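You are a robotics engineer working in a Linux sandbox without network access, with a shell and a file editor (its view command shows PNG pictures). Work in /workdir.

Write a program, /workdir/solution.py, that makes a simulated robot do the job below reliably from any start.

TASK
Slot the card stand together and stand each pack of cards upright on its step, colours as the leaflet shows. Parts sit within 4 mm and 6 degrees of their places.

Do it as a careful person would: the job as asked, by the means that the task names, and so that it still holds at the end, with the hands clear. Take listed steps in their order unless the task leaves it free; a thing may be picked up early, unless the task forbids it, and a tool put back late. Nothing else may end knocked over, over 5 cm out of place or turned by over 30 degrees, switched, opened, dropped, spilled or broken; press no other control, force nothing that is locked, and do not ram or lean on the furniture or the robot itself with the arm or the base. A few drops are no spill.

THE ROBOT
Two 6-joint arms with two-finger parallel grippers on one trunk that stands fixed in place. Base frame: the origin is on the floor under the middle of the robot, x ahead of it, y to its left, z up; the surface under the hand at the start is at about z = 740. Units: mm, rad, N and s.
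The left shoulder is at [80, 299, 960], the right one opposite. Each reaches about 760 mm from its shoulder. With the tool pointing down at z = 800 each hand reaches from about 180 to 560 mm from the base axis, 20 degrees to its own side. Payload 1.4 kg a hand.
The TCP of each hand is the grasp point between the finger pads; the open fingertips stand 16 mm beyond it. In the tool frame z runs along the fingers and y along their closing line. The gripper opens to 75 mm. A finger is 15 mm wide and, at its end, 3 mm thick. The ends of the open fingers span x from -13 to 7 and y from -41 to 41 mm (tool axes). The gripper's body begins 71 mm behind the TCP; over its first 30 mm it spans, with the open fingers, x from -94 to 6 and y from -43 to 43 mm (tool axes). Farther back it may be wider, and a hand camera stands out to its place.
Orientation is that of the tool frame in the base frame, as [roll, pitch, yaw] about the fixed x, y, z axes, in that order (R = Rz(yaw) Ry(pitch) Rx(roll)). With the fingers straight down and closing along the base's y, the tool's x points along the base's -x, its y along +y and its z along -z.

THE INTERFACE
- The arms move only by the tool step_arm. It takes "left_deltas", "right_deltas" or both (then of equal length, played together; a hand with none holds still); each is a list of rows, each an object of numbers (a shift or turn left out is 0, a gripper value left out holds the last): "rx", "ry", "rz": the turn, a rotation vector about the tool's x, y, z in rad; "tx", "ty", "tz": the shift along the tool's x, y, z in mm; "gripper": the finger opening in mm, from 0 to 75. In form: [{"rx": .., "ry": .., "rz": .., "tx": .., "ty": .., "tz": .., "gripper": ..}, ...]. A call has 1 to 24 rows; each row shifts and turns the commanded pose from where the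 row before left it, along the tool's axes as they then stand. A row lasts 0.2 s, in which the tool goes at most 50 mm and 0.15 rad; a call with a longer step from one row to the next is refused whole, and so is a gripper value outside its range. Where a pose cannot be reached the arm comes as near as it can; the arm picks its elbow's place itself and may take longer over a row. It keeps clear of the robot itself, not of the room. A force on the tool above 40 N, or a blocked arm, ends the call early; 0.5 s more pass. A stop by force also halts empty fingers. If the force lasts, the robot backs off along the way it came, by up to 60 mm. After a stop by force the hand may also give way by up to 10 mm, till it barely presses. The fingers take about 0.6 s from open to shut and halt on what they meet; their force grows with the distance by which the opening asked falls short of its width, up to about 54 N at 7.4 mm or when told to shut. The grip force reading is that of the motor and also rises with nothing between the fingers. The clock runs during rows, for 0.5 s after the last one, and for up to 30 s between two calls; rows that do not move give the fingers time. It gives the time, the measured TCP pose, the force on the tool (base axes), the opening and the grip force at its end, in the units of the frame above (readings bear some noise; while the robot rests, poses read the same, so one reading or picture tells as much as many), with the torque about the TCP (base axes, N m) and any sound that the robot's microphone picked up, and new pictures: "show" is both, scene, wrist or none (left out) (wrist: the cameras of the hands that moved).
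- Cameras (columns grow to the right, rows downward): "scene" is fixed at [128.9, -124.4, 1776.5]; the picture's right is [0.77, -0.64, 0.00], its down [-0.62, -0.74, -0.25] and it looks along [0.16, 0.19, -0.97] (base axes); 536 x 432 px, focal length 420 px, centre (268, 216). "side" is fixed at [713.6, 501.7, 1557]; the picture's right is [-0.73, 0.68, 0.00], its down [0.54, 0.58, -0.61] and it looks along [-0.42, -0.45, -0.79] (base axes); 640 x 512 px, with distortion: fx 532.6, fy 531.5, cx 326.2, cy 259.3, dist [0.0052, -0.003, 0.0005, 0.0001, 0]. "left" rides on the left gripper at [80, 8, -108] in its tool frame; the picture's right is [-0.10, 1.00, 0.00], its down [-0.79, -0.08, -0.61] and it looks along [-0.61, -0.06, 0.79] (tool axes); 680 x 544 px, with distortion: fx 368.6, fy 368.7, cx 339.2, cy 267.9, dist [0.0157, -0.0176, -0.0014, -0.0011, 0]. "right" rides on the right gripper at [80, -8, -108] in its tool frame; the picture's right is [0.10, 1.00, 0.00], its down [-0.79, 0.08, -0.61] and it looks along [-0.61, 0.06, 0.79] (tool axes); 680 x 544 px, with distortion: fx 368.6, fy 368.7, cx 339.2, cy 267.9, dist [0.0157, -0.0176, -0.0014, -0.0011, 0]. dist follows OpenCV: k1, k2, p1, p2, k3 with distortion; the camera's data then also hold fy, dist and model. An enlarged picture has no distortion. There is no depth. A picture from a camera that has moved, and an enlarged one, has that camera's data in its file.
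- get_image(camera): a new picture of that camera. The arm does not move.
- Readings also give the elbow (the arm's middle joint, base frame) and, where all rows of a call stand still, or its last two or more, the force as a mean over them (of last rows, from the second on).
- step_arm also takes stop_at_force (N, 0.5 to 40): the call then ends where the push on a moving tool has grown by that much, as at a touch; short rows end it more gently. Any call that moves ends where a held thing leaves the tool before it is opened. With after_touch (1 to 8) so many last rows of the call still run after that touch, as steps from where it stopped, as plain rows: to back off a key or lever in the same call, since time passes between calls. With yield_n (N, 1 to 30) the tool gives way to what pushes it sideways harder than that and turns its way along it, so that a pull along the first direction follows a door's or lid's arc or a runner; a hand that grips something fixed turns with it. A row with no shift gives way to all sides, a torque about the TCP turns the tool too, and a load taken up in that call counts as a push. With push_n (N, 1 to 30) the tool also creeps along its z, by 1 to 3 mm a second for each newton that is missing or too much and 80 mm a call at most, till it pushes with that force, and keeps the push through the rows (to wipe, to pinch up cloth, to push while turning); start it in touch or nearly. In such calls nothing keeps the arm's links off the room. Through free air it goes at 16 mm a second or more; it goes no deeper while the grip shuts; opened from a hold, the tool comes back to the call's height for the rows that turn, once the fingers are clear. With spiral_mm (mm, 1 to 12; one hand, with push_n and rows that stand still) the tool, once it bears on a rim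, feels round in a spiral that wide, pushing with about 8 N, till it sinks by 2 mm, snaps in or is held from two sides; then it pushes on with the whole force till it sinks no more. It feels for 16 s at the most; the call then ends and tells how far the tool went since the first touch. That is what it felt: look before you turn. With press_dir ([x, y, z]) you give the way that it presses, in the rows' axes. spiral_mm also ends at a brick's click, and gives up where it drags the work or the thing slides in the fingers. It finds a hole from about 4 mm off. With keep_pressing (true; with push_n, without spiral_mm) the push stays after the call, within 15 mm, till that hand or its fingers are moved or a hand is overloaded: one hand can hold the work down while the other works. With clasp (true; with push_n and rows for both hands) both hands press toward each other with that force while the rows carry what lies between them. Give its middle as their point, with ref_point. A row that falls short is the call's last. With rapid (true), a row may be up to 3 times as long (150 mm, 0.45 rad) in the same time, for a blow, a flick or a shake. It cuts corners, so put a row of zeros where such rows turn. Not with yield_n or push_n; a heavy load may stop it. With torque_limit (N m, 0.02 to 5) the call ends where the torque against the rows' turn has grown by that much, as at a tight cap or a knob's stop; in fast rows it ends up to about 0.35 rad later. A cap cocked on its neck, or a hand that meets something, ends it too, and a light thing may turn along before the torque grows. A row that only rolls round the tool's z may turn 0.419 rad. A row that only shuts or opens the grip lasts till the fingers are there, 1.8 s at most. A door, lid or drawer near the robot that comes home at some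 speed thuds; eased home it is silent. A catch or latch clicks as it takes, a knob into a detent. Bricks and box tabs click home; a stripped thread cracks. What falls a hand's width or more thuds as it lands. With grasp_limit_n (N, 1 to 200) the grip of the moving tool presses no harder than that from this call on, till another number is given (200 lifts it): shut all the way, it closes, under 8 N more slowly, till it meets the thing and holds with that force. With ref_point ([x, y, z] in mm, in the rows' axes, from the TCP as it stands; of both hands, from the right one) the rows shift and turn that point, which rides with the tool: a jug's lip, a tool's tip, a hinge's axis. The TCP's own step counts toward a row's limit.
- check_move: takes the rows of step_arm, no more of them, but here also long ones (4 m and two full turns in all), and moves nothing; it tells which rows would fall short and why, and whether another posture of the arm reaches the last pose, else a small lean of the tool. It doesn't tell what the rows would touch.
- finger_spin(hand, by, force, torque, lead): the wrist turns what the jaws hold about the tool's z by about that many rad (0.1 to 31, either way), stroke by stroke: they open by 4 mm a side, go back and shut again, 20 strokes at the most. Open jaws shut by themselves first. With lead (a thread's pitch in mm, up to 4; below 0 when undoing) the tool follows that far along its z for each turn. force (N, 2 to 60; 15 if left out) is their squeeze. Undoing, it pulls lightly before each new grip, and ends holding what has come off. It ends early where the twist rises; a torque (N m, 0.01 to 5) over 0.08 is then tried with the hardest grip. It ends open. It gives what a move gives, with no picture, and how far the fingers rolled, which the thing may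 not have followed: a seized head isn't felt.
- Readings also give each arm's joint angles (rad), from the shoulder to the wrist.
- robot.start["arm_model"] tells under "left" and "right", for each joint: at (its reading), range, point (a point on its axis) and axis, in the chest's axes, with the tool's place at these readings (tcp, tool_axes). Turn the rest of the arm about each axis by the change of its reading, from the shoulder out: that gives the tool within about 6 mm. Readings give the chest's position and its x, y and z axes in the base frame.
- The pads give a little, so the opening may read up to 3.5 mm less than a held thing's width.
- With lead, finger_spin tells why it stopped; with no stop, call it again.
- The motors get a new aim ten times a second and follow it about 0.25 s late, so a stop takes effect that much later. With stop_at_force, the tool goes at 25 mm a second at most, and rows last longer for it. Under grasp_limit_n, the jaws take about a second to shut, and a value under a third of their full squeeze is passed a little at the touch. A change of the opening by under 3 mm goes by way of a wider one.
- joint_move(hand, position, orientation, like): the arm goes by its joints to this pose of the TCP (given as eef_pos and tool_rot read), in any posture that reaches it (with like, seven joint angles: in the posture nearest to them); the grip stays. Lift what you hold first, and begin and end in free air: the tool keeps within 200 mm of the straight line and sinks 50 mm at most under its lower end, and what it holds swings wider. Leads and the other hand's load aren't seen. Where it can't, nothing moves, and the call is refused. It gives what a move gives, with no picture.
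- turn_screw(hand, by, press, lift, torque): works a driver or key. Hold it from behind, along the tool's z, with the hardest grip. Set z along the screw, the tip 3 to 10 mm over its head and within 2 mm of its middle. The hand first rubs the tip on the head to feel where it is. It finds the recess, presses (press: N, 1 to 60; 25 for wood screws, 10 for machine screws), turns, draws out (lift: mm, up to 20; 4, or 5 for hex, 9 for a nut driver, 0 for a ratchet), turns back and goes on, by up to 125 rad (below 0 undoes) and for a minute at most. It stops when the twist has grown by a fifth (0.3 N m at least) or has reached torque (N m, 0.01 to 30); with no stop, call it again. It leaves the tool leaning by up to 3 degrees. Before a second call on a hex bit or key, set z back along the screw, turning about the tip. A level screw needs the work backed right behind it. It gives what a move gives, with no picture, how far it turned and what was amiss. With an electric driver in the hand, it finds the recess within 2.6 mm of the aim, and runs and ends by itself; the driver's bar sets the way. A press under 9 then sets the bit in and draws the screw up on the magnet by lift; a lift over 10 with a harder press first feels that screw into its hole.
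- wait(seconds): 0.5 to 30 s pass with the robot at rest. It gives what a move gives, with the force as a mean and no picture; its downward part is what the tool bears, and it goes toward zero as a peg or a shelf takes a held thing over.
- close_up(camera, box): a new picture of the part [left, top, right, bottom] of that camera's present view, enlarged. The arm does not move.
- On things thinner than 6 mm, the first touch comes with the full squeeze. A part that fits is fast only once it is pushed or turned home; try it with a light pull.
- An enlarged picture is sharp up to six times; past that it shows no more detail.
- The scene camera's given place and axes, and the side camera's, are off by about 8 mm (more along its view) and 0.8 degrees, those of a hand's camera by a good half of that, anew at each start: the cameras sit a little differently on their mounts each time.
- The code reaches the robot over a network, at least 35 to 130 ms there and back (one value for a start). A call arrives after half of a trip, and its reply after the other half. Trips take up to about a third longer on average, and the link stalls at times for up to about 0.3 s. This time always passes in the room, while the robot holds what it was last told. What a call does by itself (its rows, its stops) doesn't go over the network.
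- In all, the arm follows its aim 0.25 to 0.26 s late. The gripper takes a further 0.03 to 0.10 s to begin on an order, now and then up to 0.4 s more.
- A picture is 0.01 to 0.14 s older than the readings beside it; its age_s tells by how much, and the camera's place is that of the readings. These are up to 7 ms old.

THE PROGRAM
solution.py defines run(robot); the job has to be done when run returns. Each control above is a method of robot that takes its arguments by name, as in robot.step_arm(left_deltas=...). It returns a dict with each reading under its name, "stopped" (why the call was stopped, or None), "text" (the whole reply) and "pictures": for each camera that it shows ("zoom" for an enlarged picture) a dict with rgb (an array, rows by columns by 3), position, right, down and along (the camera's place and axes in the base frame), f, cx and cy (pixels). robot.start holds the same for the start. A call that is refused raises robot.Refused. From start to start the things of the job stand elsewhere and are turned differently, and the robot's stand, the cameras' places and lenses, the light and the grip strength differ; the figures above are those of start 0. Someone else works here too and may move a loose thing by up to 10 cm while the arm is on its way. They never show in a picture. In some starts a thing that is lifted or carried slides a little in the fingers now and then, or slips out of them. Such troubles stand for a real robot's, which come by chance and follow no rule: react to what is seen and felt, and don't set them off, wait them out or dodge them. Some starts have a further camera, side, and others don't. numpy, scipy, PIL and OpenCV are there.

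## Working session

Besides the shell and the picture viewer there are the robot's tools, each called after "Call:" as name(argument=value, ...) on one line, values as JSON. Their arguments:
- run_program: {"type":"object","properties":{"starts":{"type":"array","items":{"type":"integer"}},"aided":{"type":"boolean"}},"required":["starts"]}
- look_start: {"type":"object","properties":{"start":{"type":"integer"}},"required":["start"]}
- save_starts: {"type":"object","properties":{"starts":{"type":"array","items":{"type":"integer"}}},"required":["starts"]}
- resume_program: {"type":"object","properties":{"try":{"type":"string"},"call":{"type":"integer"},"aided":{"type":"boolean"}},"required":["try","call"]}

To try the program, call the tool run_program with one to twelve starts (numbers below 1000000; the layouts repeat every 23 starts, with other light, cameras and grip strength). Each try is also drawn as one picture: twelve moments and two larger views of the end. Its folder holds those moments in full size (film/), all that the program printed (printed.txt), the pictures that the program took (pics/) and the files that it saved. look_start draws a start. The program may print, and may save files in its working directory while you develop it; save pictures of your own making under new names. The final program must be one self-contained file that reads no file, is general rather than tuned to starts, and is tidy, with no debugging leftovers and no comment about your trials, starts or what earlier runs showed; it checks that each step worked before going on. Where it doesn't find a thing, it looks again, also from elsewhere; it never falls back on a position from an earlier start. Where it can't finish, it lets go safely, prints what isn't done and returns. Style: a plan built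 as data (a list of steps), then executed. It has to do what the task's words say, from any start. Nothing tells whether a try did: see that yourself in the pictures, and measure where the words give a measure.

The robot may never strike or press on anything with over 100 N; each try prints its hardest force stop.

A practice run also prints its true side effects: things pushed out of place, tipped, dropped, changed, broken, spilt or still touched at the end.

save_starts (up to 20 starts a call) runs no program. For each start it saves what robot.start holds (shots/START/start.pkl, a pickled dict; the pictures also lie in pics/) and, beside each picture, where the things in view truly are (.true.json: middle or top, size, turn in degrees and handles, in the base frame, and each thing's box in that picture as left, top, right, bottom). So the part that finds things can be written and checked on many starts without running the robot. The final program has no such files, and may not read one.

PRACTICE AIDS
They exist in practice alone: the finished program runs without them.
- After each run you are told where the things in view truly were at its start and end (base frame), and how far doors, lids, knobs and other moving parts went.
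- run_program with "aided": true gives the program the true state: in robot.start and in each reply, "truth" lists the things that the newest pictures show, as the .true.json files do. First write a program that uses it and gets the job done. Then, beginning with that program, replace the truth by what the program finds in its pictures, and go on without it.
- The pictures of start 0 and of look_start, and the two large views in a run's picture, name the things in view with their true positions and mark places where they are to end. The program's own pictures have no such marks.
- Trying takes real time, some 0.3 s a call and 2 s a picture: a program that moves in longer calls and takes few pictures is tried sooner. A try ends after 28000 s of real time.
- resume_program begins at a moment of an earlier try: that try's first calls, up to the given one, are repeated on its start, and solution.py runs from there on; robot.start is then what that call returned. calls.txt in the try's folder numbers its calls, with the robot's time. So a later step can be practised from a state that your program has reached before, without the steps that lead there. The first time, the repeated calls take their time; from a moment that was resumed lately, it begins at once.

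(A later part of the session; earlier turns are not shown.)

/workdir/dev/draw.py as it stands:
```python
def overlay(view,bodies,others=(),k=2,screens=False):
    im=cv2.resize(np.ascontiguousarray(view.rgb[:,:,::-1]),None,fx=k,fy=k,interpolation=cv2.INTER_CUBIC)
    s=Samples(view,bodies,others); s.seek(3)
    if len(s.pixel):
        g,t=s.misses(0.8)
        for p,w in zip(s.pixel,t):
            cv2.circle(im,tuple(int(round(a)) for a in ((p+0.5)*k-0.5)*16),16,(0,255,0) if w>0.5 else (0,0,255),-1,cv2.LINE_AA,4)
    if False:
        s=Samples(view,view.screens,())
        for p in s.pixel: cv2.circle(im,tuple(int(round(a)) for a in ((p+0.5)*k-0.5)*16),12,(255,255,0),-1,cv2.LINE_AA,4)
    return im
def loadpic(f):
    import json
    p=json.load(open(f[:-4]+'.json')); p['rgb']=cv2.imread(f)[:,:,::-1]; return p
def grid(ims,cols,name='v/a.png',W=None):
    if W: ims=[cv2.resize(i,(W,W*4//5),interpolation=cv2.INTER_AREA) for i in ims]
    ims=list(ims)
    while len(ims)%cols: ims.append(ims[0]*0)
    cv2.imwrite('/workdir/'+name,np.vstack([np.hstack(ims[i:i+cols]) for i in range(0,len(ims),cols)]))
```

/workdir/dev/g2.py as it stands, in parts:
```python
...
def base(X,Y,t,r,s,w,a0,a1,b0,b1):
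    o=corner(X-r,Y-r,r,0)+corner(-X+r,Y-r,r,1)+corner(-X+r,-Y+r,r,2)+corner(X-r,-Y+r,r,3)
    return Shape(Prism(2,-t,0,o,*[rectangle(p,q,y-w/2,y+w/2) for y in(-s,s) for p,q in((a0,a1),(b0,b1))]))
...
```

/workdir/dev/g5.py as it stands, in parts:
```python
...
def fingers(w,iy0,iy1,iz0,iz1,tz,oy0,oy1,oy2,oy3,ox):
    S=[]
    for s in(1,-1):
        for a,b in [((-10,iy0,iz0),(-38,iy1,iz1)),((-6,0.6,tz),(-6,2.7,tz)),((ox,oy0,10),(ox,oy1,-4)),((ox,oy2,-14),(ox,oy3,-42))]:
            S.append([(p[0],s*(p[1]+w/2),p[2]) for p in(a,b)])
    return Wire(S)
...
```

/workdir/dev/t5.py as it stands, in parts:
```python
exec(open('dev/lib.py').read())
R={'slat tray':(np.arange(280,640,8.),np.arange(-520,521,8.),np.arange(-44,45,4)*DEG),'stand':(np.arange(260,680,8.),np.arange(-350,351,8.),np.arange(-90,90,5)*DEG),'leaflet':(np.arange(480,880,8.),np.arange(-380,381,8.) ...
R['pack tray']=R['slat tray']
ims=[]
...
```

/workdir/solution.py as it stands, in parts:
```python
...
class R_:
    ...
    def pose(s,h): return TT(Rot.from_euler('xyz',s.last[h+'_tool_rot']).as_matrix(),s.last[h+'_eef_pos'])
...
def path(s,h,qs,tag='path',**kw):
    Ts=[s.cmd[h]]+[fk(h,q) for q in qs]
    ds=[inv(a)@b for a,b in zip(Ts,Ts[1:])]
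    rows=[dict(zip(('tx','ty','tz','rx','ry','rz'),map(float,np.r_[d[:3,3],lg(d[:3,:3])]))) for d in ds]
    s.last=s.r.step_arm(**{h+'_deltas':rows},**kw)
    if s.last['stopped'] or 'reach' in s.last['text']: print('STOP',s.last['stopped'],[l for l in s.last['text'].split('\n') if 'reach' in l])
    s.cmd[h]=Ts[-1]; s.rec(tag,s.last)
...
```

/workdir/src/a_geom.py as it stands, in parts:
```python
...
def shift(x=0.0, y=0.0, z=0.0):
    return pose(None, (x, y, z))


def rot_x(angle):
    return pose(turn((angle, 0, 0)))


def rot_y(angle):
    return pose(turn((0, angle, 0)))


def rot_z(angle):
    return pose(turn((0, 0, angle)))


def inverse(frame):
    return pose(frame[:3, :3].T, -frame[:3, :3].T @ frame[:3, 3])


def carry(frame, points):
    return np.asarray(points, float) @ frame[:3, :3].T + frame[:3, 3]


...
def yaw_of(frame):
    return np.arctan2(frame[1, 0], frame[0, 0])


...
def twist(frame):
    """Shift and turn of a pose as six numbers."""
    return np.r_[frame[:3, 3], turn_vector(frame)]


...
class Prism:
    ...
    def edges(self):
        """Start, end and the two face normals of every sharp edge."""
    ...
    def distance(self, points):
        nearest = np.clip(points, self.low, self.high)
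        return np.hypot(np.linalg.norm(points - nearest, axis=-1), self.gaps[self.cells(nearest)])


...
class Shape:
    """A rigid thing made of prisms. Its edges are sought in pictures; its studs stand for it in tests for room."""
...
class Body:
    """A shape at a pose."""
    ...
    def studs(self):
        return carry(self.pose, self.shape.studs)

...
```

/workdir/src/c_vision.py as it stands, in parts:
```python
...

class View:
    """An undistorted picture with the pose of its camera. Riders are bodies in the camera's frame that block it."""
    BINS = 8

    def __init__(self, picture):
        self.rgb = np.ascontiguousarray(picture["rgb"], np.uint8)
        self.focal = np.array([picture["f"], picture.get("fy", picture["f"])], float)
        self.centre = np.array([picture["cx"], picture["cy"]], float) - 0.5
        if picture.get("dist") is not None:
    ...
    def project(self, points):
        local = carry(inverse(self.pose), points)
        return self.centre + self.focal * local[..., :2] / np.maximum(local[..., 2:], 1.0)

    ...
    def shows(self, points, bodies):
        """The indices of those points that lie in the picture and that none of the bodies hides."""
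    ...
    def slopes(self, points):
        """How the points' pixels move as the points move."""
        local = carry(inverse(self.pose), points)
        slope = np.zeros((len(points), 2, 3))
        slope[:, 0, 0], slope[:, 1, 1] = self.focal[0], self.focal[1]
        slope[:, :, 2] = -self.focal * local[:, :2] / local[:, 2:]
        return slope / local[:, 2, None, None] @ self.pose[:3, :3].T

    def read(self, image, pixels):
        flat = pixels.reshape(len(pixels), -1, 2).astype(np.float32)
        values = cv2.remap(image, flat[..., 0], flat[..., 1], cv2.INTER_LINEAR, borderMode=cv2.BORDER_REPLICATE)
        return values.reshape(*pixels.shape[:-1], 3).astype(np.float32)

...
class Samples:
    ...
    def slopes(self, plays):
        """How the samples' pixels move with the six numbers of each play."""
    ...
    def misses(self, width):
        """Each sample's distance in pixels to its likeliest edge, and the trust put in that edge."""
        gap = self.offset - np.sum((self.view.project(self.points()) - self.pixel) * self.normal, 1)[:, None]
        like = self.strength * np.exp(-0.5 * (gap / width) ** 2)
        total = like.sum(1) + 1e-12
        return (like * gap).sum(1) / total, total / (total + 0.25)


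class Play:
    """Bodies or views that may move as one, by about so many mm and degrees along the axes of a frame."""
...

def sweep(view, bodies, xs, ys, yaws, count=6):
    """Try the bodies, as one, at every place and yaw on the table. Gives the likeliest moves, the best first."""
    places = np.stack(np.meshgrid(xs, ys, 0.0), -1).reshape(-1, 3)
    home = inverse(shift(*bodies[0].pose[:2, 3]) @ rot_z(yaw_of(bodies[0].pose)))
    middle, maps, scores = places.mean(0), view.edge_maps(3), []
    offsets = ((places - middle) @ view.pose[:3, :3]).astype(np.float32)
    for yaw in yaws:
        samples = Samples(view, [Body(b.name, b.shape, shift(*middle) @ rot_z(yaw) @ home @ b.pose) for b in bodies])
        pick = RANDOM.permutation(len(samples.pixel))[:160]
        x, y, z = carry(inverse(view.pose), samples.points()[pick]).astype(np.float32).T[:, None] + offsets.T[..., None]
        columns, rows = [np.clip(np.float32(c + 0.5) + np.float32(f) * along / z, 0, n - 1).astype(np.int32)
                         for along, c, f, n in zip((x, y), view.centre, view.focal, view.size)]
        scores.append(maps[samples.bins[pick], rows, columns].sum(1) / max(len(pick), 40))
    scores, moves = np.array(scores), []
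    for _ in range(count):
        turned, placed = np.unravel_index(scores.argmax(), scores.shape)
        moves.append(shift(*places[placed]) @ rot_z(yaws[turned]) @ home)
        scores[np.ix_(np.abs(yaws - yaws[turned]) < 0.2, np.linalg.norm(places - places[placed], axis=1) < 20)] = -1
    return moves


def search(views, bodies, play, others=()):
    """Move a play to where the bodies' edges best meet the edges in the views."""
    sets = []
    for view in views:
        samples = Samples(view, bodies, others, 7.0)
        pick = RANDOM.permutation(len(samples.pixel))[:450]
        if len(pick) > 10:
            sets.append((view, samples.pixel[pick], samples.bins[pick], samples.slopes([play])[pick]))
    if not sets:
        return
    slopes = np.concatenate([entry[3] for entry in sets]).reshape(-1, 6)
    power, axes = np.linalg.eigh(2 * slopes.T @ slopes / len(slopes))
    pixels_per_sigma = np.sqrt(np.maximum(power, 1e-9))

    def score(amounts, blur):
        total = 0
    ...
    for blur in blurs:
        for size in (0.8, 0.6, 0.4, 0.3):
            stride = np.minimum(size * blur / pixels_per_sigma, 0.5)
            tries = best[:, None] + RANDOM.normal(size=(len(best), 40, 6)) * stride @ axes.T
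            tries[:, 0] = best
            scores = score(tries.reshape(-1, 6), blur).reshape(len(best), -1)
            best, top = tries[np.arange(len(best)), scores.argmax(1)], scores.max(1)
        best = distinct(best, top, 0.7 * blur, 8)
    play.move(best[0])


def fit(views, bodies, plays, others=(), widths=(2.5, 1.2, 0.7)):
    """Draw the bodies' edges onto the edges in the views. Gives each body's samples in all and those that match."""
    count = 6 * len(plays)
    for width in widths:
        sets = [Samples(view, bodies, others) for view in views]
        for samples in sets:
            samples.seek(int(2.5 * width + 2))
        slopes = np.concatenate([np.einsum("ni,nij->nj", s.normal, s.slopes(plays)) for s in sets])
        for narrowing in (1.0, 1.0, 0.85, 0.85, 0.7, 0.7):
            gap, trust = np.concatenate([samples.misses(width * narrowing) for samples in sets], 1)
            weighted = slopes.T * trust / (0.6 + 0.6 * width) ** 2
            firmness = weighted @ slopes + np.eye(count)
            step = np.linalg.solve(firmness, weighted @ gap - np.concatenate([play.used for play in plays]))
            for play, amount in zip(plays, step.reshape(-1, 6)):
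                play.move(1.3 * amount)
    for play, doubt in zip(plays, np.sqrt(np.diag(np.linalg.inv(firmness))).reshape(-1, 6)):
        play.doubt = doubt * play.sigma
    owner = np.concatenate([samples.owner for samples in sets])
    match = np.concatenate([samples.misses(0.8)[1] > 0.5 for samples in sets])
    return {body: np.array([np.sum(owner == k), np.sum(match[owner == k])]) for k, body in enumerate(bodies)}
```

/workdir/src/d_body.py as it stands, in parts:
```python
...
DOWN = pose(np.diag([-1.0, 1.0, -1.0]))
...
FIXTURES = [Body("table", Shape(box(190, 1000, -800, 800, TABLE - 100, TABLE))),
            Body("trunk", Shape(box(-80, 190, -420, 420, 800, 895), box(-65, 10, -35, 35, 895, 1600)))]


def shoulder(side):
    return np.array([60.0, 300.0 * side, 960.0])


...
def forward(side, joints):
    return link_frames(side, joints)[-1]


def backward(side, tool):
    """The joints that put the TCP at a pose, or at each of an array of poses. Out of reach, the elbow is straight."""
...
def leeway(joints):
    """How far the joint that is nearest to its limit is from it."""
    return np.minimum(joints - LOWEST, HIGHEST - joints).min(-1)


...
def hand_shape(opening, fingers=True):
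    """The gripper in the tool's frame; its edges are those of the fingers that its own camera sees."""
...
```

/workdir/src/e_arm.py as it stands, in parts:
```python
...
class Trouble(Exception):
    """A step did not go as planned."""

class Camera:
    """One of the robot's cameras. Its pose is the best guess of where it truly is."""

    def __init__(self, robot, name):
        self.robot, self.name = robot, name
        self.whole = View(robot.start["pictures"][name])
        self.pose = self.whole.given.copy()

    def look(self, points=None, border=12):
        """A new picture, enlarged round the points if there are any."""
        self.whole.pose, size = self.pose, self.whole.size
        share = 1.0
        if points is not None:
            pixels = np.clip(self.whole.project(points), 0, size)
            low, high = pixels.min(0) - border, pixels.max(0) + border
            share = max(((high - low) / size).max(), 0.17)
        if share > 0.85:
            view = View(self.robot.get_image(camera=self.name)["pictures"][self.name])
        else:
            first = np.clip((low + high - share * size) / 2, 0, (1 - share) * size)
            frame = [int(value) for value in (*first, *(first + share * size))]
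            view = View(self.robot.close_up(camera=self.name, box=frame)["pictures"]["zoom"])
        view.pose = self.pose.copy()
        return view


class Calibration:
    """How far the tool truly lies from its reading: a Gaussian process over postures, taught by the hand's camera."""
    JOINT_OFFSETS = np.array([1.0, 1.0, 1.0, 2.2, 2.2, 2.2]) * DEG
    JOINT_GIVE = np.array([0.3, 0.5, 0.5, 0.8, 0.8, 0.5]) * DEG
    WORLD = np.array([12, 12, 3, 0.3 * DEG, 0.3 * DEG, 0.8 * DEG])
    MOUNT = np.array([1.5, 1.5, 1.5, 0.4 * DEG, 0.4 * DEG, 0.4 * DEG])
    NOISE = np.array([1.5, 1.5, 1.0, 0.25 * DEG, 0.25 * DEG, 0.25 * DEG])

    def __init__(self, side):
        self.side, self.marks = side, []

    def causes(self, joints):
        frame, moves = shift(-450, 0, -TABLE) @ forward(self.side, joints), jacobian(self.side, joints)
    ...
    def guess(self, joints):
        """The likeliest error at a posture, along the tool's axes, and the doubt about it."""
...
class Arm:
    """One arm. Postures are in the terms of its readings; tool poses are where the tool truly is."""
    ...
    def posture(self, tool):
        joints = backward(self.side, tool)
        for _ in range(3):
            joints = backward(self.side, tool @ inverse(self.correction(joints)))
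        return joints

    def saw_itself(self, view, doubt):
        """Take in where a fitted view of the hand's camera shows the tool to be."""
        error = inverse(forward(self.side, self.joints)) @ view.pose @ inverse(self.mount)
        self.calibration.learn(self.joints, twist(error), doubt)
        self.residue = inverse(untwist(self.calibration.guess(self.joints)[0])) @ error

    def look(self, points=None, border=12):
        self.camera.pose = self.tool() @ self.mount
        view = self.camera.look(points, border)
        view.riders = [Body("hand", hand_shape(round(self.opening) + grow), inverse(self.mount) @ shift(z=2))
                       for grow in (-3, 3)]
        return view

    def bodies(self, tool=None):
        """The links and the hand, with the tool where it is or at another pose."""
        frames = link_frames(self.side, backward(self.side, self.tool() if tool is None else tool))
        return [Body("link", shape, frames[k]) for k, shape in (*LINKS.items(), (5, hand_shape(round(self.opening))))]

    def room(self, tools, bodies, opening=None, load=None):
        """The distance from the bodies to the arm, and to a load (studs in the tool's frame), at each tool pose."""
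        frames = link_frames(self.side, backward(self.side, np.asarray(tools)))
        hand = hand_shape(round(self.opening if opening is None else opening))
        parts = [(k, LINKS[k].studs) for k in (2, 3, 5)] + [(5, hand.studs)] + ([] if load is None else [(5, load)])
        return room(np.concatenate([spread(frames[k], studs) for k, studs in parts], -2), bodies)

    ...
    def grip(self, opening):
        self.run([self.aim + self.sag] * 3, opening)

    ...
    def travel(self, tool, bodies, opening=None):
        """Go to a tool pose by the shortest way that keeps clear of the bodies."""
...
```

View /workdir/v/a.png

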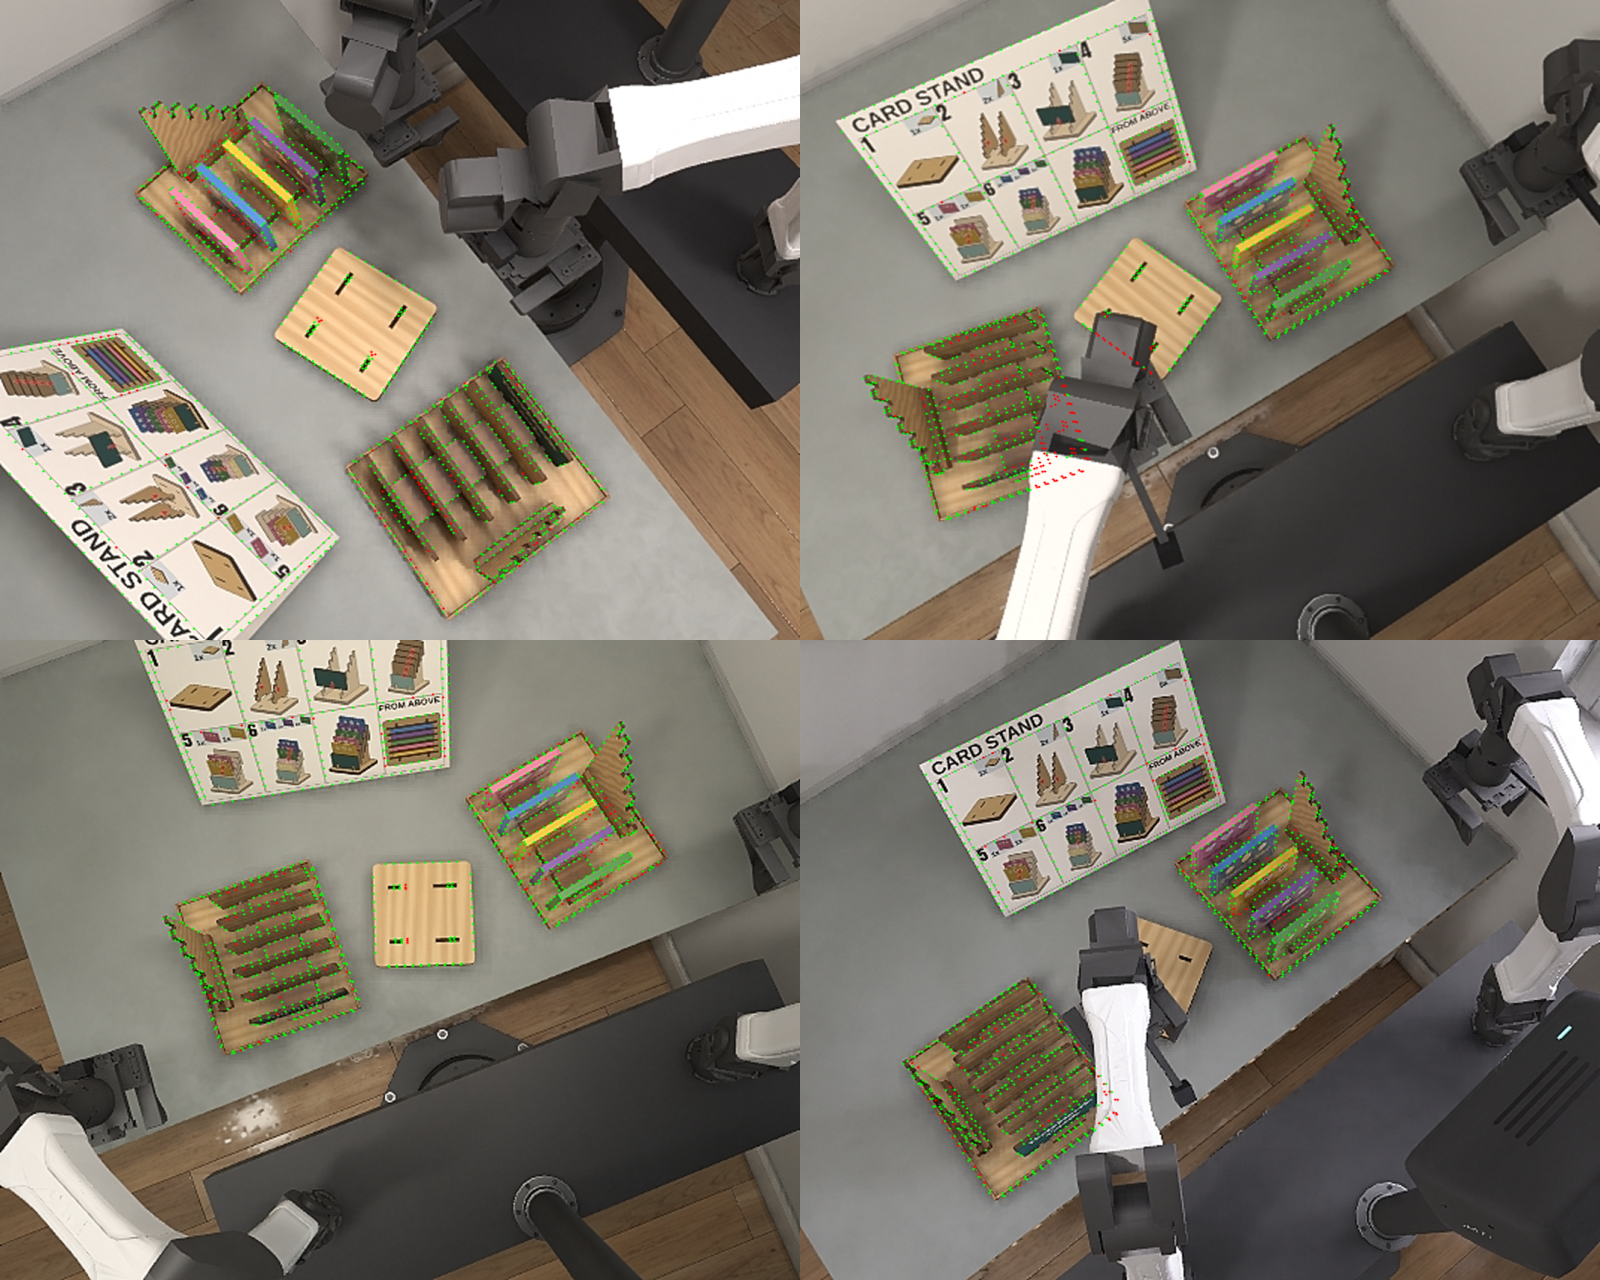

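```bash
cd /workdir; python3 - <<'EOF'
s=open('/workdir/src/c_vision.py').read()
s=s.replace('''def sweep(view, bodies, xs, ys, yaws, count=6):''','''def sweep(view, bodies, places, yaws, count=4):''')
s=s.replace('''    places = np.stack(np.meshgrid(xs, ys, 0.0), -1).reshape(-1, 3)
''','')
s=s.replace('''def search(views, bodies, play, others=()):
    """Move a play to where the bodies' edges best meet the edges in the views."""''','''def search(views, bodies, play, others=(), scale=1.0):
    """Move a play, by up to some multiple of its size, to where the bodies' edges best meet those in the views."""''')
s=s.replace("samples.slopes([play])[pick]))","scale * samples.slopes([play])[pick]))").replace("play.move(best[0])","play.move(scale * best[0])")
s+='''

def match(views, bodies, loose, tight=(), others=(), judged=None):
    """Search over the loose plays, then fit all plays; widen the search while the result is poor.

    Gives the least share of matching edge samples among the judged sets of bodies.
    """
    movers, plays = [*views, *bodies], [*loose, *tight]
    home, results = [mover.pose for mover in movers], []
    for scale in (1.0, 0.6, 1.6, 2.5):
        for mover, frame in zip(movers, home):
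            mover.pose = frame
        for play in plays:
            play.used = np.zeros(6)
        for play in loose:
            sought = [body for body in bodies if body in play.members] or bodies
            for narrowing in (1.0, 0.3):
                search(views, sought, play, [*others, *(b for b in bodies if b not in sought)], scale * narrowing)
        counts = fit(views, bodies, plays, others)
        totals = [sum(counts[body] for body in group) for group in judged or [bodies]]
        shares = [matched / max(samples, 40) for samples, matched in totals]
        results.append((sum(shares), min(shares), [mover.pose for mover in movers]))
        if min(shares) > SURE_MATCH:
            break
    _, share, frames = max(results, key=lambda result: result[0])
    for mover, frame in zip(movers, frames):
        mover.pose = frame
    shot(views, bodies, others, [round(r[1], 2) for r in results], totals)  #D
    return share


def colour(views, points, bodies):
    """The middling colour of those points that the views show, as its difference from grey."""
    seen = [view.read(view.tone, view.project(points[shown]))
            for view in views for shown in [view.shows(points, bodies)] if len(shown)]
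    tone = np.median(np.concatenate(seen), 0) if seen else np.zeros(3)
    return tone - tone.mean()
'''
s=s.replace('''class View:''','''SURE_MATCH, FAIR_MATCH = 0.72, 0.5


class View:''')
s=s.replace("    match = np.concatenate([samples.misses(0.8)","    met = np.concatenate([samples.misses(0.8)").replace("np.sum(match[owner == k])","np.sum(met[owner == k])")
open('/workdir/src/c_vision.py','w').write(s)
s=open('/workdir/src/e_arm.py').read()
s=s.replace("np.array([12, 12, 3, 0.3","np.array([14, 14, 3, 0.3")
open('/workdir/src/e_arm.py','w').write(s)
EOF
cat > src/f_bench.py <<'EOF'


# ---------------------------------------------------------------- knowing where things are

def grid_places(xs, ys):
    return np.stack(np.meshgrid(xs, ys, 0.0), -1).reshape(-1, 3)


def on_table(group, mm, degrees):
    """The play of a group that may slide and turn on the table."""
    return Play(group, shift(*group[0].pose[:3, 3]), (mm, mm, 0.01), (0.001, 0.001, degrees))


def rattle(part, degrees):
    """The play of a part that stands in a slot or a holder."""
    if part.shape is CHEEK:
        return Play([part], part.pose @ shift(z=-6), (0.5, 0.3, 0.3), (degrees, 0.1, 0.3))
    return Play([part], part.pose @ shift(z=10), (0.5, 1.0, 0.3), (0.1, degrees, 0.5))


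class Bench:
    """The robot and what it knows of the things on the table."""

    def __init__(self, robot):
        self.arms = [Arm(robot, "left"), Arm(robot, "right")]
        self.scene = Camera(robot, "scene")
        self.groups = kit()
        self.stand, self.base = self.groups["stand"], self.groups["stand"][0]
        self.found = []
        self.colours = {}

    def other(self, arm):
        return self.arms[arm is self.arms[0]]

    def arm_beside(self, group):
        return self.arms[int(group[0].pose[1, 3] < self.base.pose[1, 3])]

    def group_of(self, body):
        return next((group for group in self.groups.values() if body in group), None)

    def things(self, *but):
        return [body for group in self.found for body in group if body not in but]

    def obstacles(self, arm, *but):
        other = self.other(arm)
        unknown = [UNSEEN] if len(self.found) < len(self.groups) else []
        return FIXTURES + unknown + self.things(*but) + other.bodies() + ([other.held] if other.held else [])

    def park(self, arm):
        tool = shift(250, 460 * arm.side, 1030 + (40 if arm.held else 0)) @ rot_z(0.5 * arm.side) @ rot_y(-0.35) @ DOWN
        if np.linalg.norm(arm.posture(tool) - arm.joints) > 0.15:
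            arm.travel(tool, self.obstacles(arm))

    def find(self, group):
        """Seek a group all over the table with the scene camera. Gives an enlarged view of it."""
        for arm in self.arms:
            self.park(arm)
        self.found = [known for known in self.found if known is not group]
        others = self.things() + [body for arm in self.arms for body in arm.bodies()]
        places = grid_places(np.arange(240, 900, 8.0), np.arange(-520, 521, 8.0))
        places = places[room(places[:, None] + (0, 0, TABLE + 10), self.things()) > 50]
        yaws = (np.arange(-180, 180, 5) if group is self.stand else np.arange(-48, 49, 4)) * DEG
        whole, home = self.scene.look(), [body.pose for body in group]
        self.found.append(group)
        for move in sweep(whole, group, places, yaws):
            for body, frame in zip(group, home):
                body.pose = move @ frame
            view = self.scene.look(np.concatenate([body.studs() for body in group]))
            if group == [self.base]:
                self.face_base(view)
            lens = Play([view], view.pose, (6, 6, 12), 0.8)
            if match([view], group, [on_table(group, 6, 3)], [lens], others) > FAIR_MATCH:
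                return view
        for body, frame in zip(group, home):
            body.pose = frame
        raise Trouble(f"the {group[0].name} is not to be seen")

    def face_base(self, view):
        """Of the base's four like-looking turns, take the one whose slots lie on the dark ones in the view."""
        floors = [(x, y, 0) for front, back in TABS for x in np.arange(front + 2, back - 1) for y in (-45, 45)]
        home, results = self.base.pose, []
        for quarter in range(4):
            self.base.pose = home @ rot_z(quarter * np.pi / 2)
            search([view], [self.base], on_table(self.stand, 6, 3))
            results.append((view.read(view.tone, view.project(carry(self.base.pose, floors))).mean(), self.base.pose))
        self.base.pose = min(results, key=lambda result: result[0])[1]

    def survey(self):
        """Find everything from above, and tell the colours of the leaflet's stripes."""
        views = {name: self.find(self.groups[name]) for name in ("leaflet", "pack tray", "slat tray", "stand")}
        for name, view in views.items():
            back = self.scene.pose @ inverse(view.pose)
            view.pose = self.scene.pose.copy()
            moved = carry(back, self.groups[name][0].pose[:3, 3]) - self.groups[name][0].pose[:3, 3]
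            for body in self.groups[name]:
                body.pose = shift(*moved[:2]) @ body.pose
        lens = Play([self.scene, *views.values()], shift(450, 0, TABLE), (0.01, 0.01, 12), (0.8, 0.8, 0.001))
        fit(list(views.values()), self.things(), [lens] + [on_table(group, 10, 3) for group in self.found],
            widths=(4, 2.5, 1.2, 0.7))
        shot(list(views.values()), self.things(), ())  #D
        leaflet = self.groups["leaflet"][0]
        self.stripes = [colour([views["leaflet"]], carry(leaflet.pose, points), self.things(leaflet))
                        for points in LEAFLET_STRIPES]
        self.tray_views = [views["pack tray"], views["slat tray"]]

    def colour_of(self, part):
        low, high = part.shape.low - 0.2, part.shape.high + 0.2
        faces = np.array([(x, y, z) for x in (low[0], high[0]) for y in np.linspace(low[1] + 8, high[1] - 8, 15)
                          for z in np.linspace(25, high[2] - 4, 12)])
        return colour(self.tray_views, carry(part.pose, faces), self.things())

    def viewpoint(self, arm, points, bearing, height, distance, avoid=()):
        """A tool pose from which the hand's camera sees the points, near a given bearing, height angle and distance."""
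        middle = (points.min(0) + points.max(0)) / 2
        strays = RANDOM.normal(size=(1500, 4)) * RANDOM.uniform(0, 1.6, (1500, 1))
        strays = strays[np.argsort(np.linalg.norm(strays, axis=1))]
        view = arm.camera.whole
        view.riders = arm.riders(75)
        obstacles = [body for body in FIXTURES + self.things() + (list(avoid) or self.other(arm).bodies())]
        for around, above, away, roll in (bearing, height, distance, 0) + strays * (18 * DEG, 10 * DEG, 45, 25 * DEG):
            view.pose = (shift(*middle) @ rot_z(around) @ rot_y(-np.pi / 2 - above) @ shift(z=-away)
                         @ rot_z(roll - np.pi / 2) @ rot_x(-15 * DEG))
            tool = view.pose @ inverse(arm.mount)
            if (leeway(backward(arm.side, tool)) > 0.18 and arm.room(tool, obstacles, 75) > 50
                    and len(view.shows(points, ())) > 0.85 * len(points)):
                log('   viewpoint', arm.name, round(around / DEG), round(above / DEG), round(away), round(roll / DEG))  #D
                return tool
        raise Trouble(f"the {arm.name} hand finds no place to look from")

    def look_over(self, arm, group, height=55 * DEG):
        """Look at a group from a distance, which teaches the arm where it truly is."""
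        points = group[0].studs()
        home = shoulder(arm.side) - points.mean(0)
        arm.travel(self.viewpoint(arm, points, np.arctan2(home[1], home[0]), height, 380), self.obstacles(arm), 75)
        return self.locate(arm, group)

    def fit_mount(self, arm):
        """Find where the hand's camera sits by the look of its own fingers."""
        views, hands = [], []
        for index, opening in enumerate((18, 44, 75)):
            arm.grip(opening)
            shape = hand_shape(round(arm.opening, 1))
            views.append(arm.look(carry(arm.tool(), shape.edges[:, :2].reshape(-1, 3)), 35))
            apart = arm.mount @ shift(3000 * index) @ inverse(arm.mount)
            views[-1].pose, views[-1].riders = apart @ arm.mount, []
            hands.append(Body("fingers", Shape(box(-60, -59, 0, 1, -90, -89), edges=shape.edges), apart))
        if match(views, hands, [Play(views, arm.mount, (3, 3, 7), 0.0001)]) < FAIR_MATCH:
            raise Trouble(f"the {arm.name} camera does not see its fingers")
        log('   mount', arm.name, (views[0].pose - arm.mount)[:3, 3])  #D
        arm.mount = views[0].pose

    def locate(self, arm, group, points=None, part=None):
        """Tell from the hand's own camera where the tool is with respect to a group, and how a part stands in it."""
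        view = arm.look(points)
        doubt = arm.calibration.guess(arm.joints)[1]
        hand = Play([view], arm.tool(), doubt[:3] + 1.5, doubt[3:] / DEG + 0.3)
        tight = [on_table(known, 1.0, 0.4) for known in self.found] + ([rattle(part, 2.0)] if part else [])
        home = [body.pose for body in self.things()]
        if match([view], self.things(), [hand], tight, self.other(arm).bodies(), [group]) < FAIR_MATCH:
            for body, frame in zip(self.things(), home):
                body.pose = frame
            raise Lost(group)
        log('   located', arm.name, 'moved', twist(inverse(arm.tool()) @ view.pose @ inverse(arm.mount)) / SIX, 'prior', hand.sigma / SIX)  #D
        arm.saw_itself(view, hand.doubt)
        return view
EOF
python3 - <<'EOF'
s=open('/workdir/src/e_arm.py').read()
s=s.replace('''class Camera:''','''class Lost(Trouble):
    """A group of things is not where it was."""

    def __init__(self, group):
        super().__init__(f"the {group[0].name} is not where it was")
        self.group = group


class Camera:''')
s=s.replace('''        view.riders = [Body("hand", hand_shape(round(self.opening) + grow), inverse(self.mount) @ shift(z=2))
                       for grow in (-3, 3)]
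        return view
''','''        view.riders = self.riders(round(self.opening))
        return view

    def riders(self, opening):
        """The hand, somewhat enlarged, in its own camera's frame."""
        return [Body("hand", hand_shape(opening + grow), inverse(self.mount) @ shift(z=2)) for grow in (-3, 3)]
''')
open('/workdir/src/e_arm.py','w').write(s)
s=open('/workdir/src/d_body.py').read()
s=s.replace('''box(-65, 10, -35, 35, 895, 1600)))]
''','''box(-65, 10, -35, 35, 895, 1600))),
            Body("bounds", Shape(box(-300, 1000, -800, -690, 700, 1600), box(-300, 1000, 690, 800, 700, 1600)))]
UNSEEN = Body("whatever stands on the table", Shape(box(330, 1000, -600, 600, TABLE, TABLE + 190)))
''')
open('/workdir/src/d_body.py','w').write(s)
EOF
cat > dev/dbg.py <<'EOF'


# ---- debugging aids
import pickle, time, os, traceback
np.set_printoptions(precision=2, suppress=True, linewidth=220)
SIX = np.array([1, 1, 1, DEG, DEG, DEG])
DBG = dict(n=0, calls=0, t0=time.time(), sim=0, truth=None)
def log(*a):
    with open('log.txt', 'a') as f: print('[%d %ds %ds]' % (DBG['calls'], DBG['sim'], time.time() - DBG['t0']), *a, file=f)
def shot(views, bodies, others, *a):
    for v in views:
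        DBG['n'] += 1
        os.makedirs('ov', exist_ok=True)
        cv2.imwrite('ov/%03d.jpg' % DBG['n'], overlay(v, bodies, others, k=1.5))
    log('   shot', DBG['n'], *a)
class Spy:
    def __init__(s, r): s.r = r; s.start = r.start; s.Refused = r.Refused
    def __getattr__(s, k):
        if k.startswith('__') or k == 'r': raise AttributeError(k)
        def f(**kw):
            r = getattr(s.r, k)(**kw); DBG['calls'] += 1; DBG['sim'] = r.get('time_s', DBG['sim'])
            if r.get('truth'): DBG['truth'] = r['truth']
            odd = [l for l in r['text'].split('\n') if not l.startswith(('left_', 'right_', 'chest', 'time_s', 'left joints', 'right joints'))]
            if k == 'step_arm' and odd: log('   TEXT', odd)
            return r
        return f
    def __getstate__(s): return {}
EOF
cat > dev/build.py <<'EOF'
# build.py [final | extra files...]
import sys,glob,re
src=''.join(open(f).read() for f in sorted(glob.glob('/workdir/src/*.py')))
if sys.argv[1:]==['final']:
    src=''.join(l for l in src.splitlines(True) if not l.rstrip().endswith('#D'))
else:
    src+=open('/workdir/dev/draw.py').read()+open('/workdir/dev/dbg.py').read()+''.join(open(f).read() for f in sys.argv[1:])
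    src+='''
_run = run
def run(robot):
    try: _run(Spy(robot))
    except Exception: log(traceback.format_exc()); raise
'''
compile(src,'solution.py','exec')
open('/workdir/solution.py','w').write(src); print(len(src.splitlines()),'lines')
EOF
cat > dev/ov.py <<'EOF'
import sys,glob,cv2,numpy as np,os
run=sorted(glob.glob('/workdir/runs/'+(sys.argv[1] if sys.argv[1]!='last' else '')+'*'),key=os.path.getmtime)[-1]
cols=int(sys.argv[2]); idx=[]
for a in sys.argv[3:]: idx+=list(range(int(a.split('-')[0]),int(a.split('-')[-1])+1))
fs=[f for f in (['%s/ov/%03d.jpg'%(run,i) for i in idx] or sorted(glob.glob(run+'/ov/*'))) if os.path.exists(f)]
W=int(os.environ.get('W',1800//cols));H=W*4//5
ims=[]
for f in fs:
    im=cv2.resize(cv2.imread(f),(W,H),interpolation=cv2.INTER_AREA); cv2.putText(im,os.path.basename(f)[:-4],(5,18),0,0.6,(0,255,255),2); ims.append(im)
while len(ims)%cols: ims.append(ims[0]*0)
cv2.imwrite('/workdir/v/a.png',np.vstack([np.hstack(ims[i:i+cols]) for i in range(0,len(ims),cols)]))
EOF
cat > dev/y1.py <<'EOF'
def run(robot):
    B=Bench(robot); B.survey()
    for k,g in B.groups.items(): log(k,g[0].pose[:3,3],yaw_of(g[0].pose)/DEG)
    log(B.stripes)
    for arm in B.arms:
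        B.fit_mount(arm)
        tray=[g for k,g in B.groups.items() if 'tray' in k and B.arm_beside(g) is arm][0]
        B.tray_views.append(B.look_over(arm,tray))
        B.look_over(arm,B.stand)
        B.look_over(arm,B.stand,30*DEG)
        B.park(arm)
    for k in('slat tray','pack tray'): log(np.array([B.colour_of(p) for p in B.groups[k][2:]]))
    arm=B.arms[0]
    for q3 in (0.6,0.55,0.5,0.45,0.4,0.35):
        q=np.array([0,1.2,q3,1.75-q3,0,0]); d=twist(inverse(forward(1,arm.aim))@forward(1,q))
        log(q3,robot.check_move(left_deltas=[dict(zip(("tx", "ty", "tz", "rx", "ry", "rz"), map(float,d)))])['text'])
EOF
python3 dev/build.py dev/y1.py
```

```text
1129 lines
```

Call:
run_program(starts=[17,14], aided=true)

```text
start 17: the program ran to its end; ended at 42 s after 42 calls; force stops 0; side effects: none; picture: runs/012_start17/film.png
truly, at the start (base frame, mm): card stand base middle [466.0, 16.0, 749.0], turned -6.0 degrees; stepped cheek middle [507.0, 363.0, 838.0], turned -92.0 degrees; stepped cheek middle [507.0, -353.0, 838.0], turned -94.0 degrees; teal name slat middle [402.0, 249.0, 790.0], turned -92.0 degrees; plain slat middle [442.0, 248.0, 790.0], turned -92.0 degrees; plain slat middle [482.0, 246.0, 790.0], turned -92.0 degrees; plain slat middle [522.0, 244.0, 790.0], turned -92.0 degrees; plain slat middle [562.0, 243.0, 790.0], turned -92.0 degrees; plain slat middle [602.0, 241.0, 790.0], turned -92.0 degrees; yellow notecard pack middle [515.0, -237.0, 793.0], turned -94.0 degrees; pink notecard pack middle [613.0, -244.0, 793.0], turned -94.0 degrees; green notecard pack middle [417.0, -230.0, 793.0], turned -94.0 degrees; purple notecard pack middle [466.0, -234.0, 793.0], turned -94.0 degrees; blue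 notecard pack middle [564.0, -241.0, 793.0], turned -94.0 degrees; slat tray middle [503.0, 275.0, 756.0], turned -92.0 degrees; card pack tray middle [512.0, -273.0, 756.0], turned -94.0 degrees
truly, at the end (base frame, mm): card stand base middle [466.0, 16.0, 749.0], turned -6.0 degrees; stepped cheek middle [507.0, 363.0, 838.0], turned -92.0 degrees; stepped cheek middle [507.0, -353.0, 838.0], turned -94.0 degrees; teal name slat middle [402.0, 249.0, 790.0], turned -92.0 degrees; plain slat middle [442.0, 248.0, 790.0], turned -92.0 degrees; plain slat middle [482.0, 246.0, 790.0], turned -92.0 degrees; plain slat middle [522.0, 244.0, 790.0], turned -92.0 degrees; plain slat middle [562.0, 243.0, 790.0], turned -92.0 degrees; plain slat middle [602.0, 241.0, 790.0], turned -92.0 degrees; yellow notecard pack middle [515.0, -237.0, 793.0], turned -94.0 degrees; pink notecard pack middle [613.0, -244.0, 793.0], turned -94.0 degrees; green notecard pack middle [417.0, -230.0, 793.0], turned -94.0 degrees; purple notecard pack middle [466.0, -234.0, 793.0], turned -94.0 degrees; blue notecard pack middle [564.0, -241.0, 793.0], turned -94.0 degrees; slat tray middle [503.0, 275.0, 756.0], turned -92.0 degrees; card pack tray middle [512.0, -273.0, 756.0], turned -94.0 degrees

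start 14: the program ran to its end; ended at 43 s after 42 calls; force stops 0; side effects: none; picture: runs/012_start14/film.png
truly, at the start (base frame, mm): card stand base middle [456.0, 35.0, 749.0], turned -58.0 degrees; stepped cheek middle [445.0, 391.0, 838.0], turned -91.0 degrees; stepped cheek middle [458.0, -314.0, 838.0], turned -90.0 degrees; teal name slat middle [342.0, 275.0, 790.0], turned -91.0 degrees; plain slat middle [382.0, 275.0, 790.0], turned -91.0 degrees; plain slat middle [422.0, 274.0, 790.0], turned -91.0 degrees; plain slat middle [462.0, 273.0, 790.0], turned -91.0 degrees; plain slat middle [502.0, 272.0, 790.0], turned -91.0 degrees; plain slat middle [542.0, 271.0, 790.0], turned -91.0 degrees; yellow notecard pack middle [457.0, -198.0, 793.0], turned -90.0 degrees; pink notecard pack middle [555.0, -197.0, 793.0], turned -90.0 degrees; green notecard pack middle [359.0, -198.0, 793.0], turned -90.0 degrees; purple notecard pack middle [408.0, -198.0, 793.0], turned -90.0 degrees; blue notecard pack middle [506.0, -197.0, 793.0], turned -90.0 degrees; slat tray middle [443.0, 303.0, 756.0], turned -91.0 degrees; card pack tray middle [457.0, -234.0, 756.0], turned -90.0 degrees
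truly, at the end (base frame, mm): card stand base middle [456.0, 35.0, 749.0], turned -58.0 degrees; stepped cheek middle [445.0, 391.0, 838.0], turned -91.0 degrees; stepped cheek middle [458.0, -314.0, 838.0], turned -90.0 degrees; teal name slat middle [342.0, 275.0, 790.0], turned -91.0 degrees; plain slat middle [382.0, 275.0, 790.0], turned -91.0 degrees; plain slat middle [422.0, 274.0, 790.0], turned -91.0 degrees; plain slat middle [462.0, 273.0, 790.0], turned -91.0 degrees; plain slat middle [502.0, 272.0, 790.0], turned -91.0 degrees; plain slat middle [542.0, 271.0, 790.0], turned -91.0 degrees; yellow notecard pack middle [457.0, -198.0, 793.0], turned -90.0 degrees; pink notecard pack middle [555.0, -197.0, 793.0], turned -90.0 degrees; green notecard pack middle [359.0, -198.0, 793.0], turned -90.0 degrees; purple notecard pack middle [408.0, -198.0, 793.0], turned -90.0 degrees; blue notecard pack middle [506.0, -197.0, 793.0], turned -90.0 degrees; slat tray middle [443.0, 303.0, 756.0], turned -91.0 degrees; card pack tray middle [457.0, -234.0, 756.0], turned -90.0 degrees
```

```bash
cd /workdir; cut -c1-260 runs/012_start17/log.txt; grep -E "located|mount|shot" runs/012_start14/log.txt | cut -c1-200; python3 dev/ov.py 012_start17 5
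```

```text
[0 0s 0s]    travel left via 0 checks 0 ends [60. 60.] goal [ 0.71 -0.22  1.82  1.2   0.07  0.2 ]
[1 1s 1s]    travel right via 0 checks 0 ends [60. 60.] goal [-0.71 -0.22  1.82  1.2  -0.07 -0.2 ]
[4 3s 4s]    shot 1 [np.float64(0.95)] [array([434, 413])]
[6 3s 7s]    shot 2 [np.float64(0.95)] [array([997, 943])]
[8 3s 10s]    shot 3 [np.float64(0.91)] [array([1134, 1032])]
[10 3s 12s]    shot 4 [np.float64(0.91)] [array([327, 298])]
[10 3s 12s]    shot 8
[10 3s 12s] slat tray [482.57 277.22 740.  ] -3.107041312902546
[10 3s 12s] pack tray [ 486.23 -272.89  740.  ] -4.457239517960448
[10 3s 12s] stand [442.48  17.83 758.5 ] 83.43260944386121
[10 3s 12s] leaflet [726.16 -13.17 740.  ] -2.870464246513295
[10 3s 12s] [array([ 22.49,   8.57, -31.06], dtype=float32), array([ 18.88, -11.15,  -7.74], dtype=float32), array([ -0.2 ,  12.51, -12.31], dtype=float32), array([  3.75, -12.45,   8.7 ], dtype=float32), array([-16.68,  -0.87,  17.55], dtype=float32)]
[16 14s 17s]    shot 11 [np.float64(0.91)] [array([338, 307])]
[16 14s 17s]    mount left [ 8.97  2.46 -6.86]
[16 14s 17s]    viewpoint left 177 55 380 0
[16 14s 17s]    travel left via 0 checks 0 ends [60. 60.] goal [-0.05  0.14  1.69  1.1  -0.   -0.1 ]
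[18 17s 19s]    shot 12 [np.float64(0.88)] [array([734, 643])]
[18 17s 19s]    located left moved [20.81  4.57 -6.64  0.24 -2.35 -0.54] prior [19.87 18.31 10.02  2.71  3.17  2.93]
[18 17s 19s]    viewpoint left 144 55 380 0
[18 17s 19s]    travel left via 0 checks 0 ends [60. 60.] goal [-0.6   0.45  1.31  1.2   0.01 -0.05]
[20 19s 22s]    shot 13 [np.float64(0.93)] [array([202, 188])]
[20 19s 22s]    located left moved [ 3.49 -3.26  1.53 -0.23 -0.09  0.44] prior [7.36 6.61 5.4  1.11 1.32 1.02]
[20 19s 22s]    viewpoint left 141 35 390 -5
[20 19s 22s]    travel left via 0 checks 0 ends [60.   52.99] goal [-0.49 -0.1   2.2   0.53  0.13 -0.  ]
[22 21s 25s]    shot 14 [np.float64(0.98)] [array([169, 166])]
[22 21s 25s]    located left moved [ 1.24 -0.72 -0.42  0.05  0.15  0.53] prior [7.38 5.32 4.63 1.22 1.44 1.01]
[22 21s 25s]    travel left via 0 checks 0 ends [52.79 60.  ] goal [ 0.63 -0.14  1.75  1.22  0.04  0.12]
[29 30s 31s]    shot 17 [np.float64(0.9)] [array([336, 302])]
[29 30s 31s]    mount right [ 4.02 -2.65 -9.83]
[29 30s 31s]    viewpoint right -176 55 380 0
[29 30s 31s]    travel right via 0 checks 0 ends [60. 60.] goal [ 0.05  0.14  1.7   1.08 -0.    0.09]
[31 32s 34s]    shot 18 [np.float64(0.88)] [array([672, 593])]
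[31 32s 34s]    located right moved [26.83  0.14 -6.01  0.32  1.43  0.74] prior [19.89 18.31 10.    2.71  3.17  2.93]
[31 32s 34s]    viewpoint right -140 55 380 0
[31 32s 34s]    travel right via 0 checks 0 ends [60. 60.] goal [ 0.65  0.48  1.28  1.14 -0.01  0.05]
[33 35s 36s]    shot 19 [np.float64(0.94)] [array([212, 199])]
[33 35s 36s]    located right moved [-0.88  0.33  3.37  0.5   0.59 -0.16] prior [7.75 7.05 5.78 1.16 1.39 1.04]
[33 35s 37s]    viewpoint right -136 35 392 -1
[33 35s 37s]    travel right via 0 checks 0 ends [60.   50.64] goal [ 0.57 -0.09  2.21  0.45 -0.11 -0.1 ]
[35 37s 39s]    shot 20 [np.float64(0.98)] [array([172, 168])]
[35 37s 39s]    located right moved [ 1.54  1.97  0.61  0.39  0.51 -0.46] prior [7.67 5.46 4.71 1.25 1.46 1.01]
[35 37s 39s]    travel right via 0 checks 0 ends [52.18 60.  ] goal [-0.67 -0.15  1.76  1.16 -0.07 -0.17]
[36 41s 41s] [[-13.08  10.96   2.12]
 [ 20.96   1.98 -22.94]
 [ 22.86   1.76 -24.62]
 [ 22.88   1.82 -24.7 ]
 [ 22.67   2.4  -25.07]
 [ 22.83   1.94 -24.77]]
[36 41s 41s] [[  7.17  13.3  -20.47]
 [  9.62  -6.67  -2.96]
 [ 28.4    8.71 -37.11]
 [ -3.61   1.53   2.08]
 [ 19.38 -13.2   -6.17]]
[37 41s 41s] 0.6 every row is in reach
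[38 41s 41s] 0.55 every row is in reach
[39 41s 41s] 0.5 every row is in reach
[40 41s 41s] 0.45 every row is in reach
[41 41s 42s] 0.4 every row is in reach
[42 41s 42s] 0.35 every row is in reach
[4 5s 5s]    shot 1 [np.float64(0.96)] [array([451, 434])]
[6 5s 8s]    shot 2 [np.float64(0.93)] [array([1055,  986])]
[8 5s 10s]    shot 3 [np.float64(0.94)] [array([1079, 1011])]
[10 5s 13s]    shot 4 [np.float64(0.94)] [array([350, 329])]
[10 5s 13s]    shot 8
[16 15s 18s]    shot 11 [np.float64(0.87)] [array([335, 293])]
[16 15s 18s]    mount left [  3.2    1.2  -10.53]
[18 17s 21s]    shot 12 [np.float64(0.84)] [array([786, 664])]
[18 17s 21s]    located left moved [-9.58 -4.75  3.22 -1.4   1.45 -0.2 ] prior [19.97 18.13  9.65  2.71  3.17  2.93]
[20 20s 23s]    shot 13 [np.float64(0.98)] [array([192, 189])]
[20 20s 23s]    located left moved [ 0.32  2.81  0.36 -0.6   0.31  0.05] prior [7.43 6.73 5.25 1.12 1.31 1.02]
[22 22s 26s]    shot 14 [np.float64(0.99)] [array([169, 167])]
[22 22s 26s]    located left moved [ 1.4   1.41  1.5  -0.12  0.29  0.44] prior [7.47 5.29 4.51 1.23 1.44 1.  ]
[29 30s 32s]    shot 17 [np.float64(0.8)] [array([383, 308])]
[29 30s 32s]    mount right [1.68 0.79 5.11]
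[31 33s 35s]    shot 18 [np.float64(0.9)] [array([871, 782])]
[31 33s 35s]    located right moved [-10.62  -5.24   2.15  -0.44   0.41   1.08] prior [19.74 18.24  9.75  2.71  3.17  2.93]
[33 36s 37s]    shot 19 [np.float64(0.94)] [array([189, 177])]
[33 36s 37s]    located right moved [ 0.49 -1.8   1.5   0.36  0.25  0.1 ] prior [7.65 7.15 5.98 1.2  1.44 1.08]
[35 38s 40s]    shot 20 [np.float64(0.93)] [array([161, 150])]
[35 38s 40s]    located right moved [ 2.24  0.71  1.4   0.17  0.18 -0.37] prior [7.71 5.57 4.75 1.27 1.48 1.02]
```

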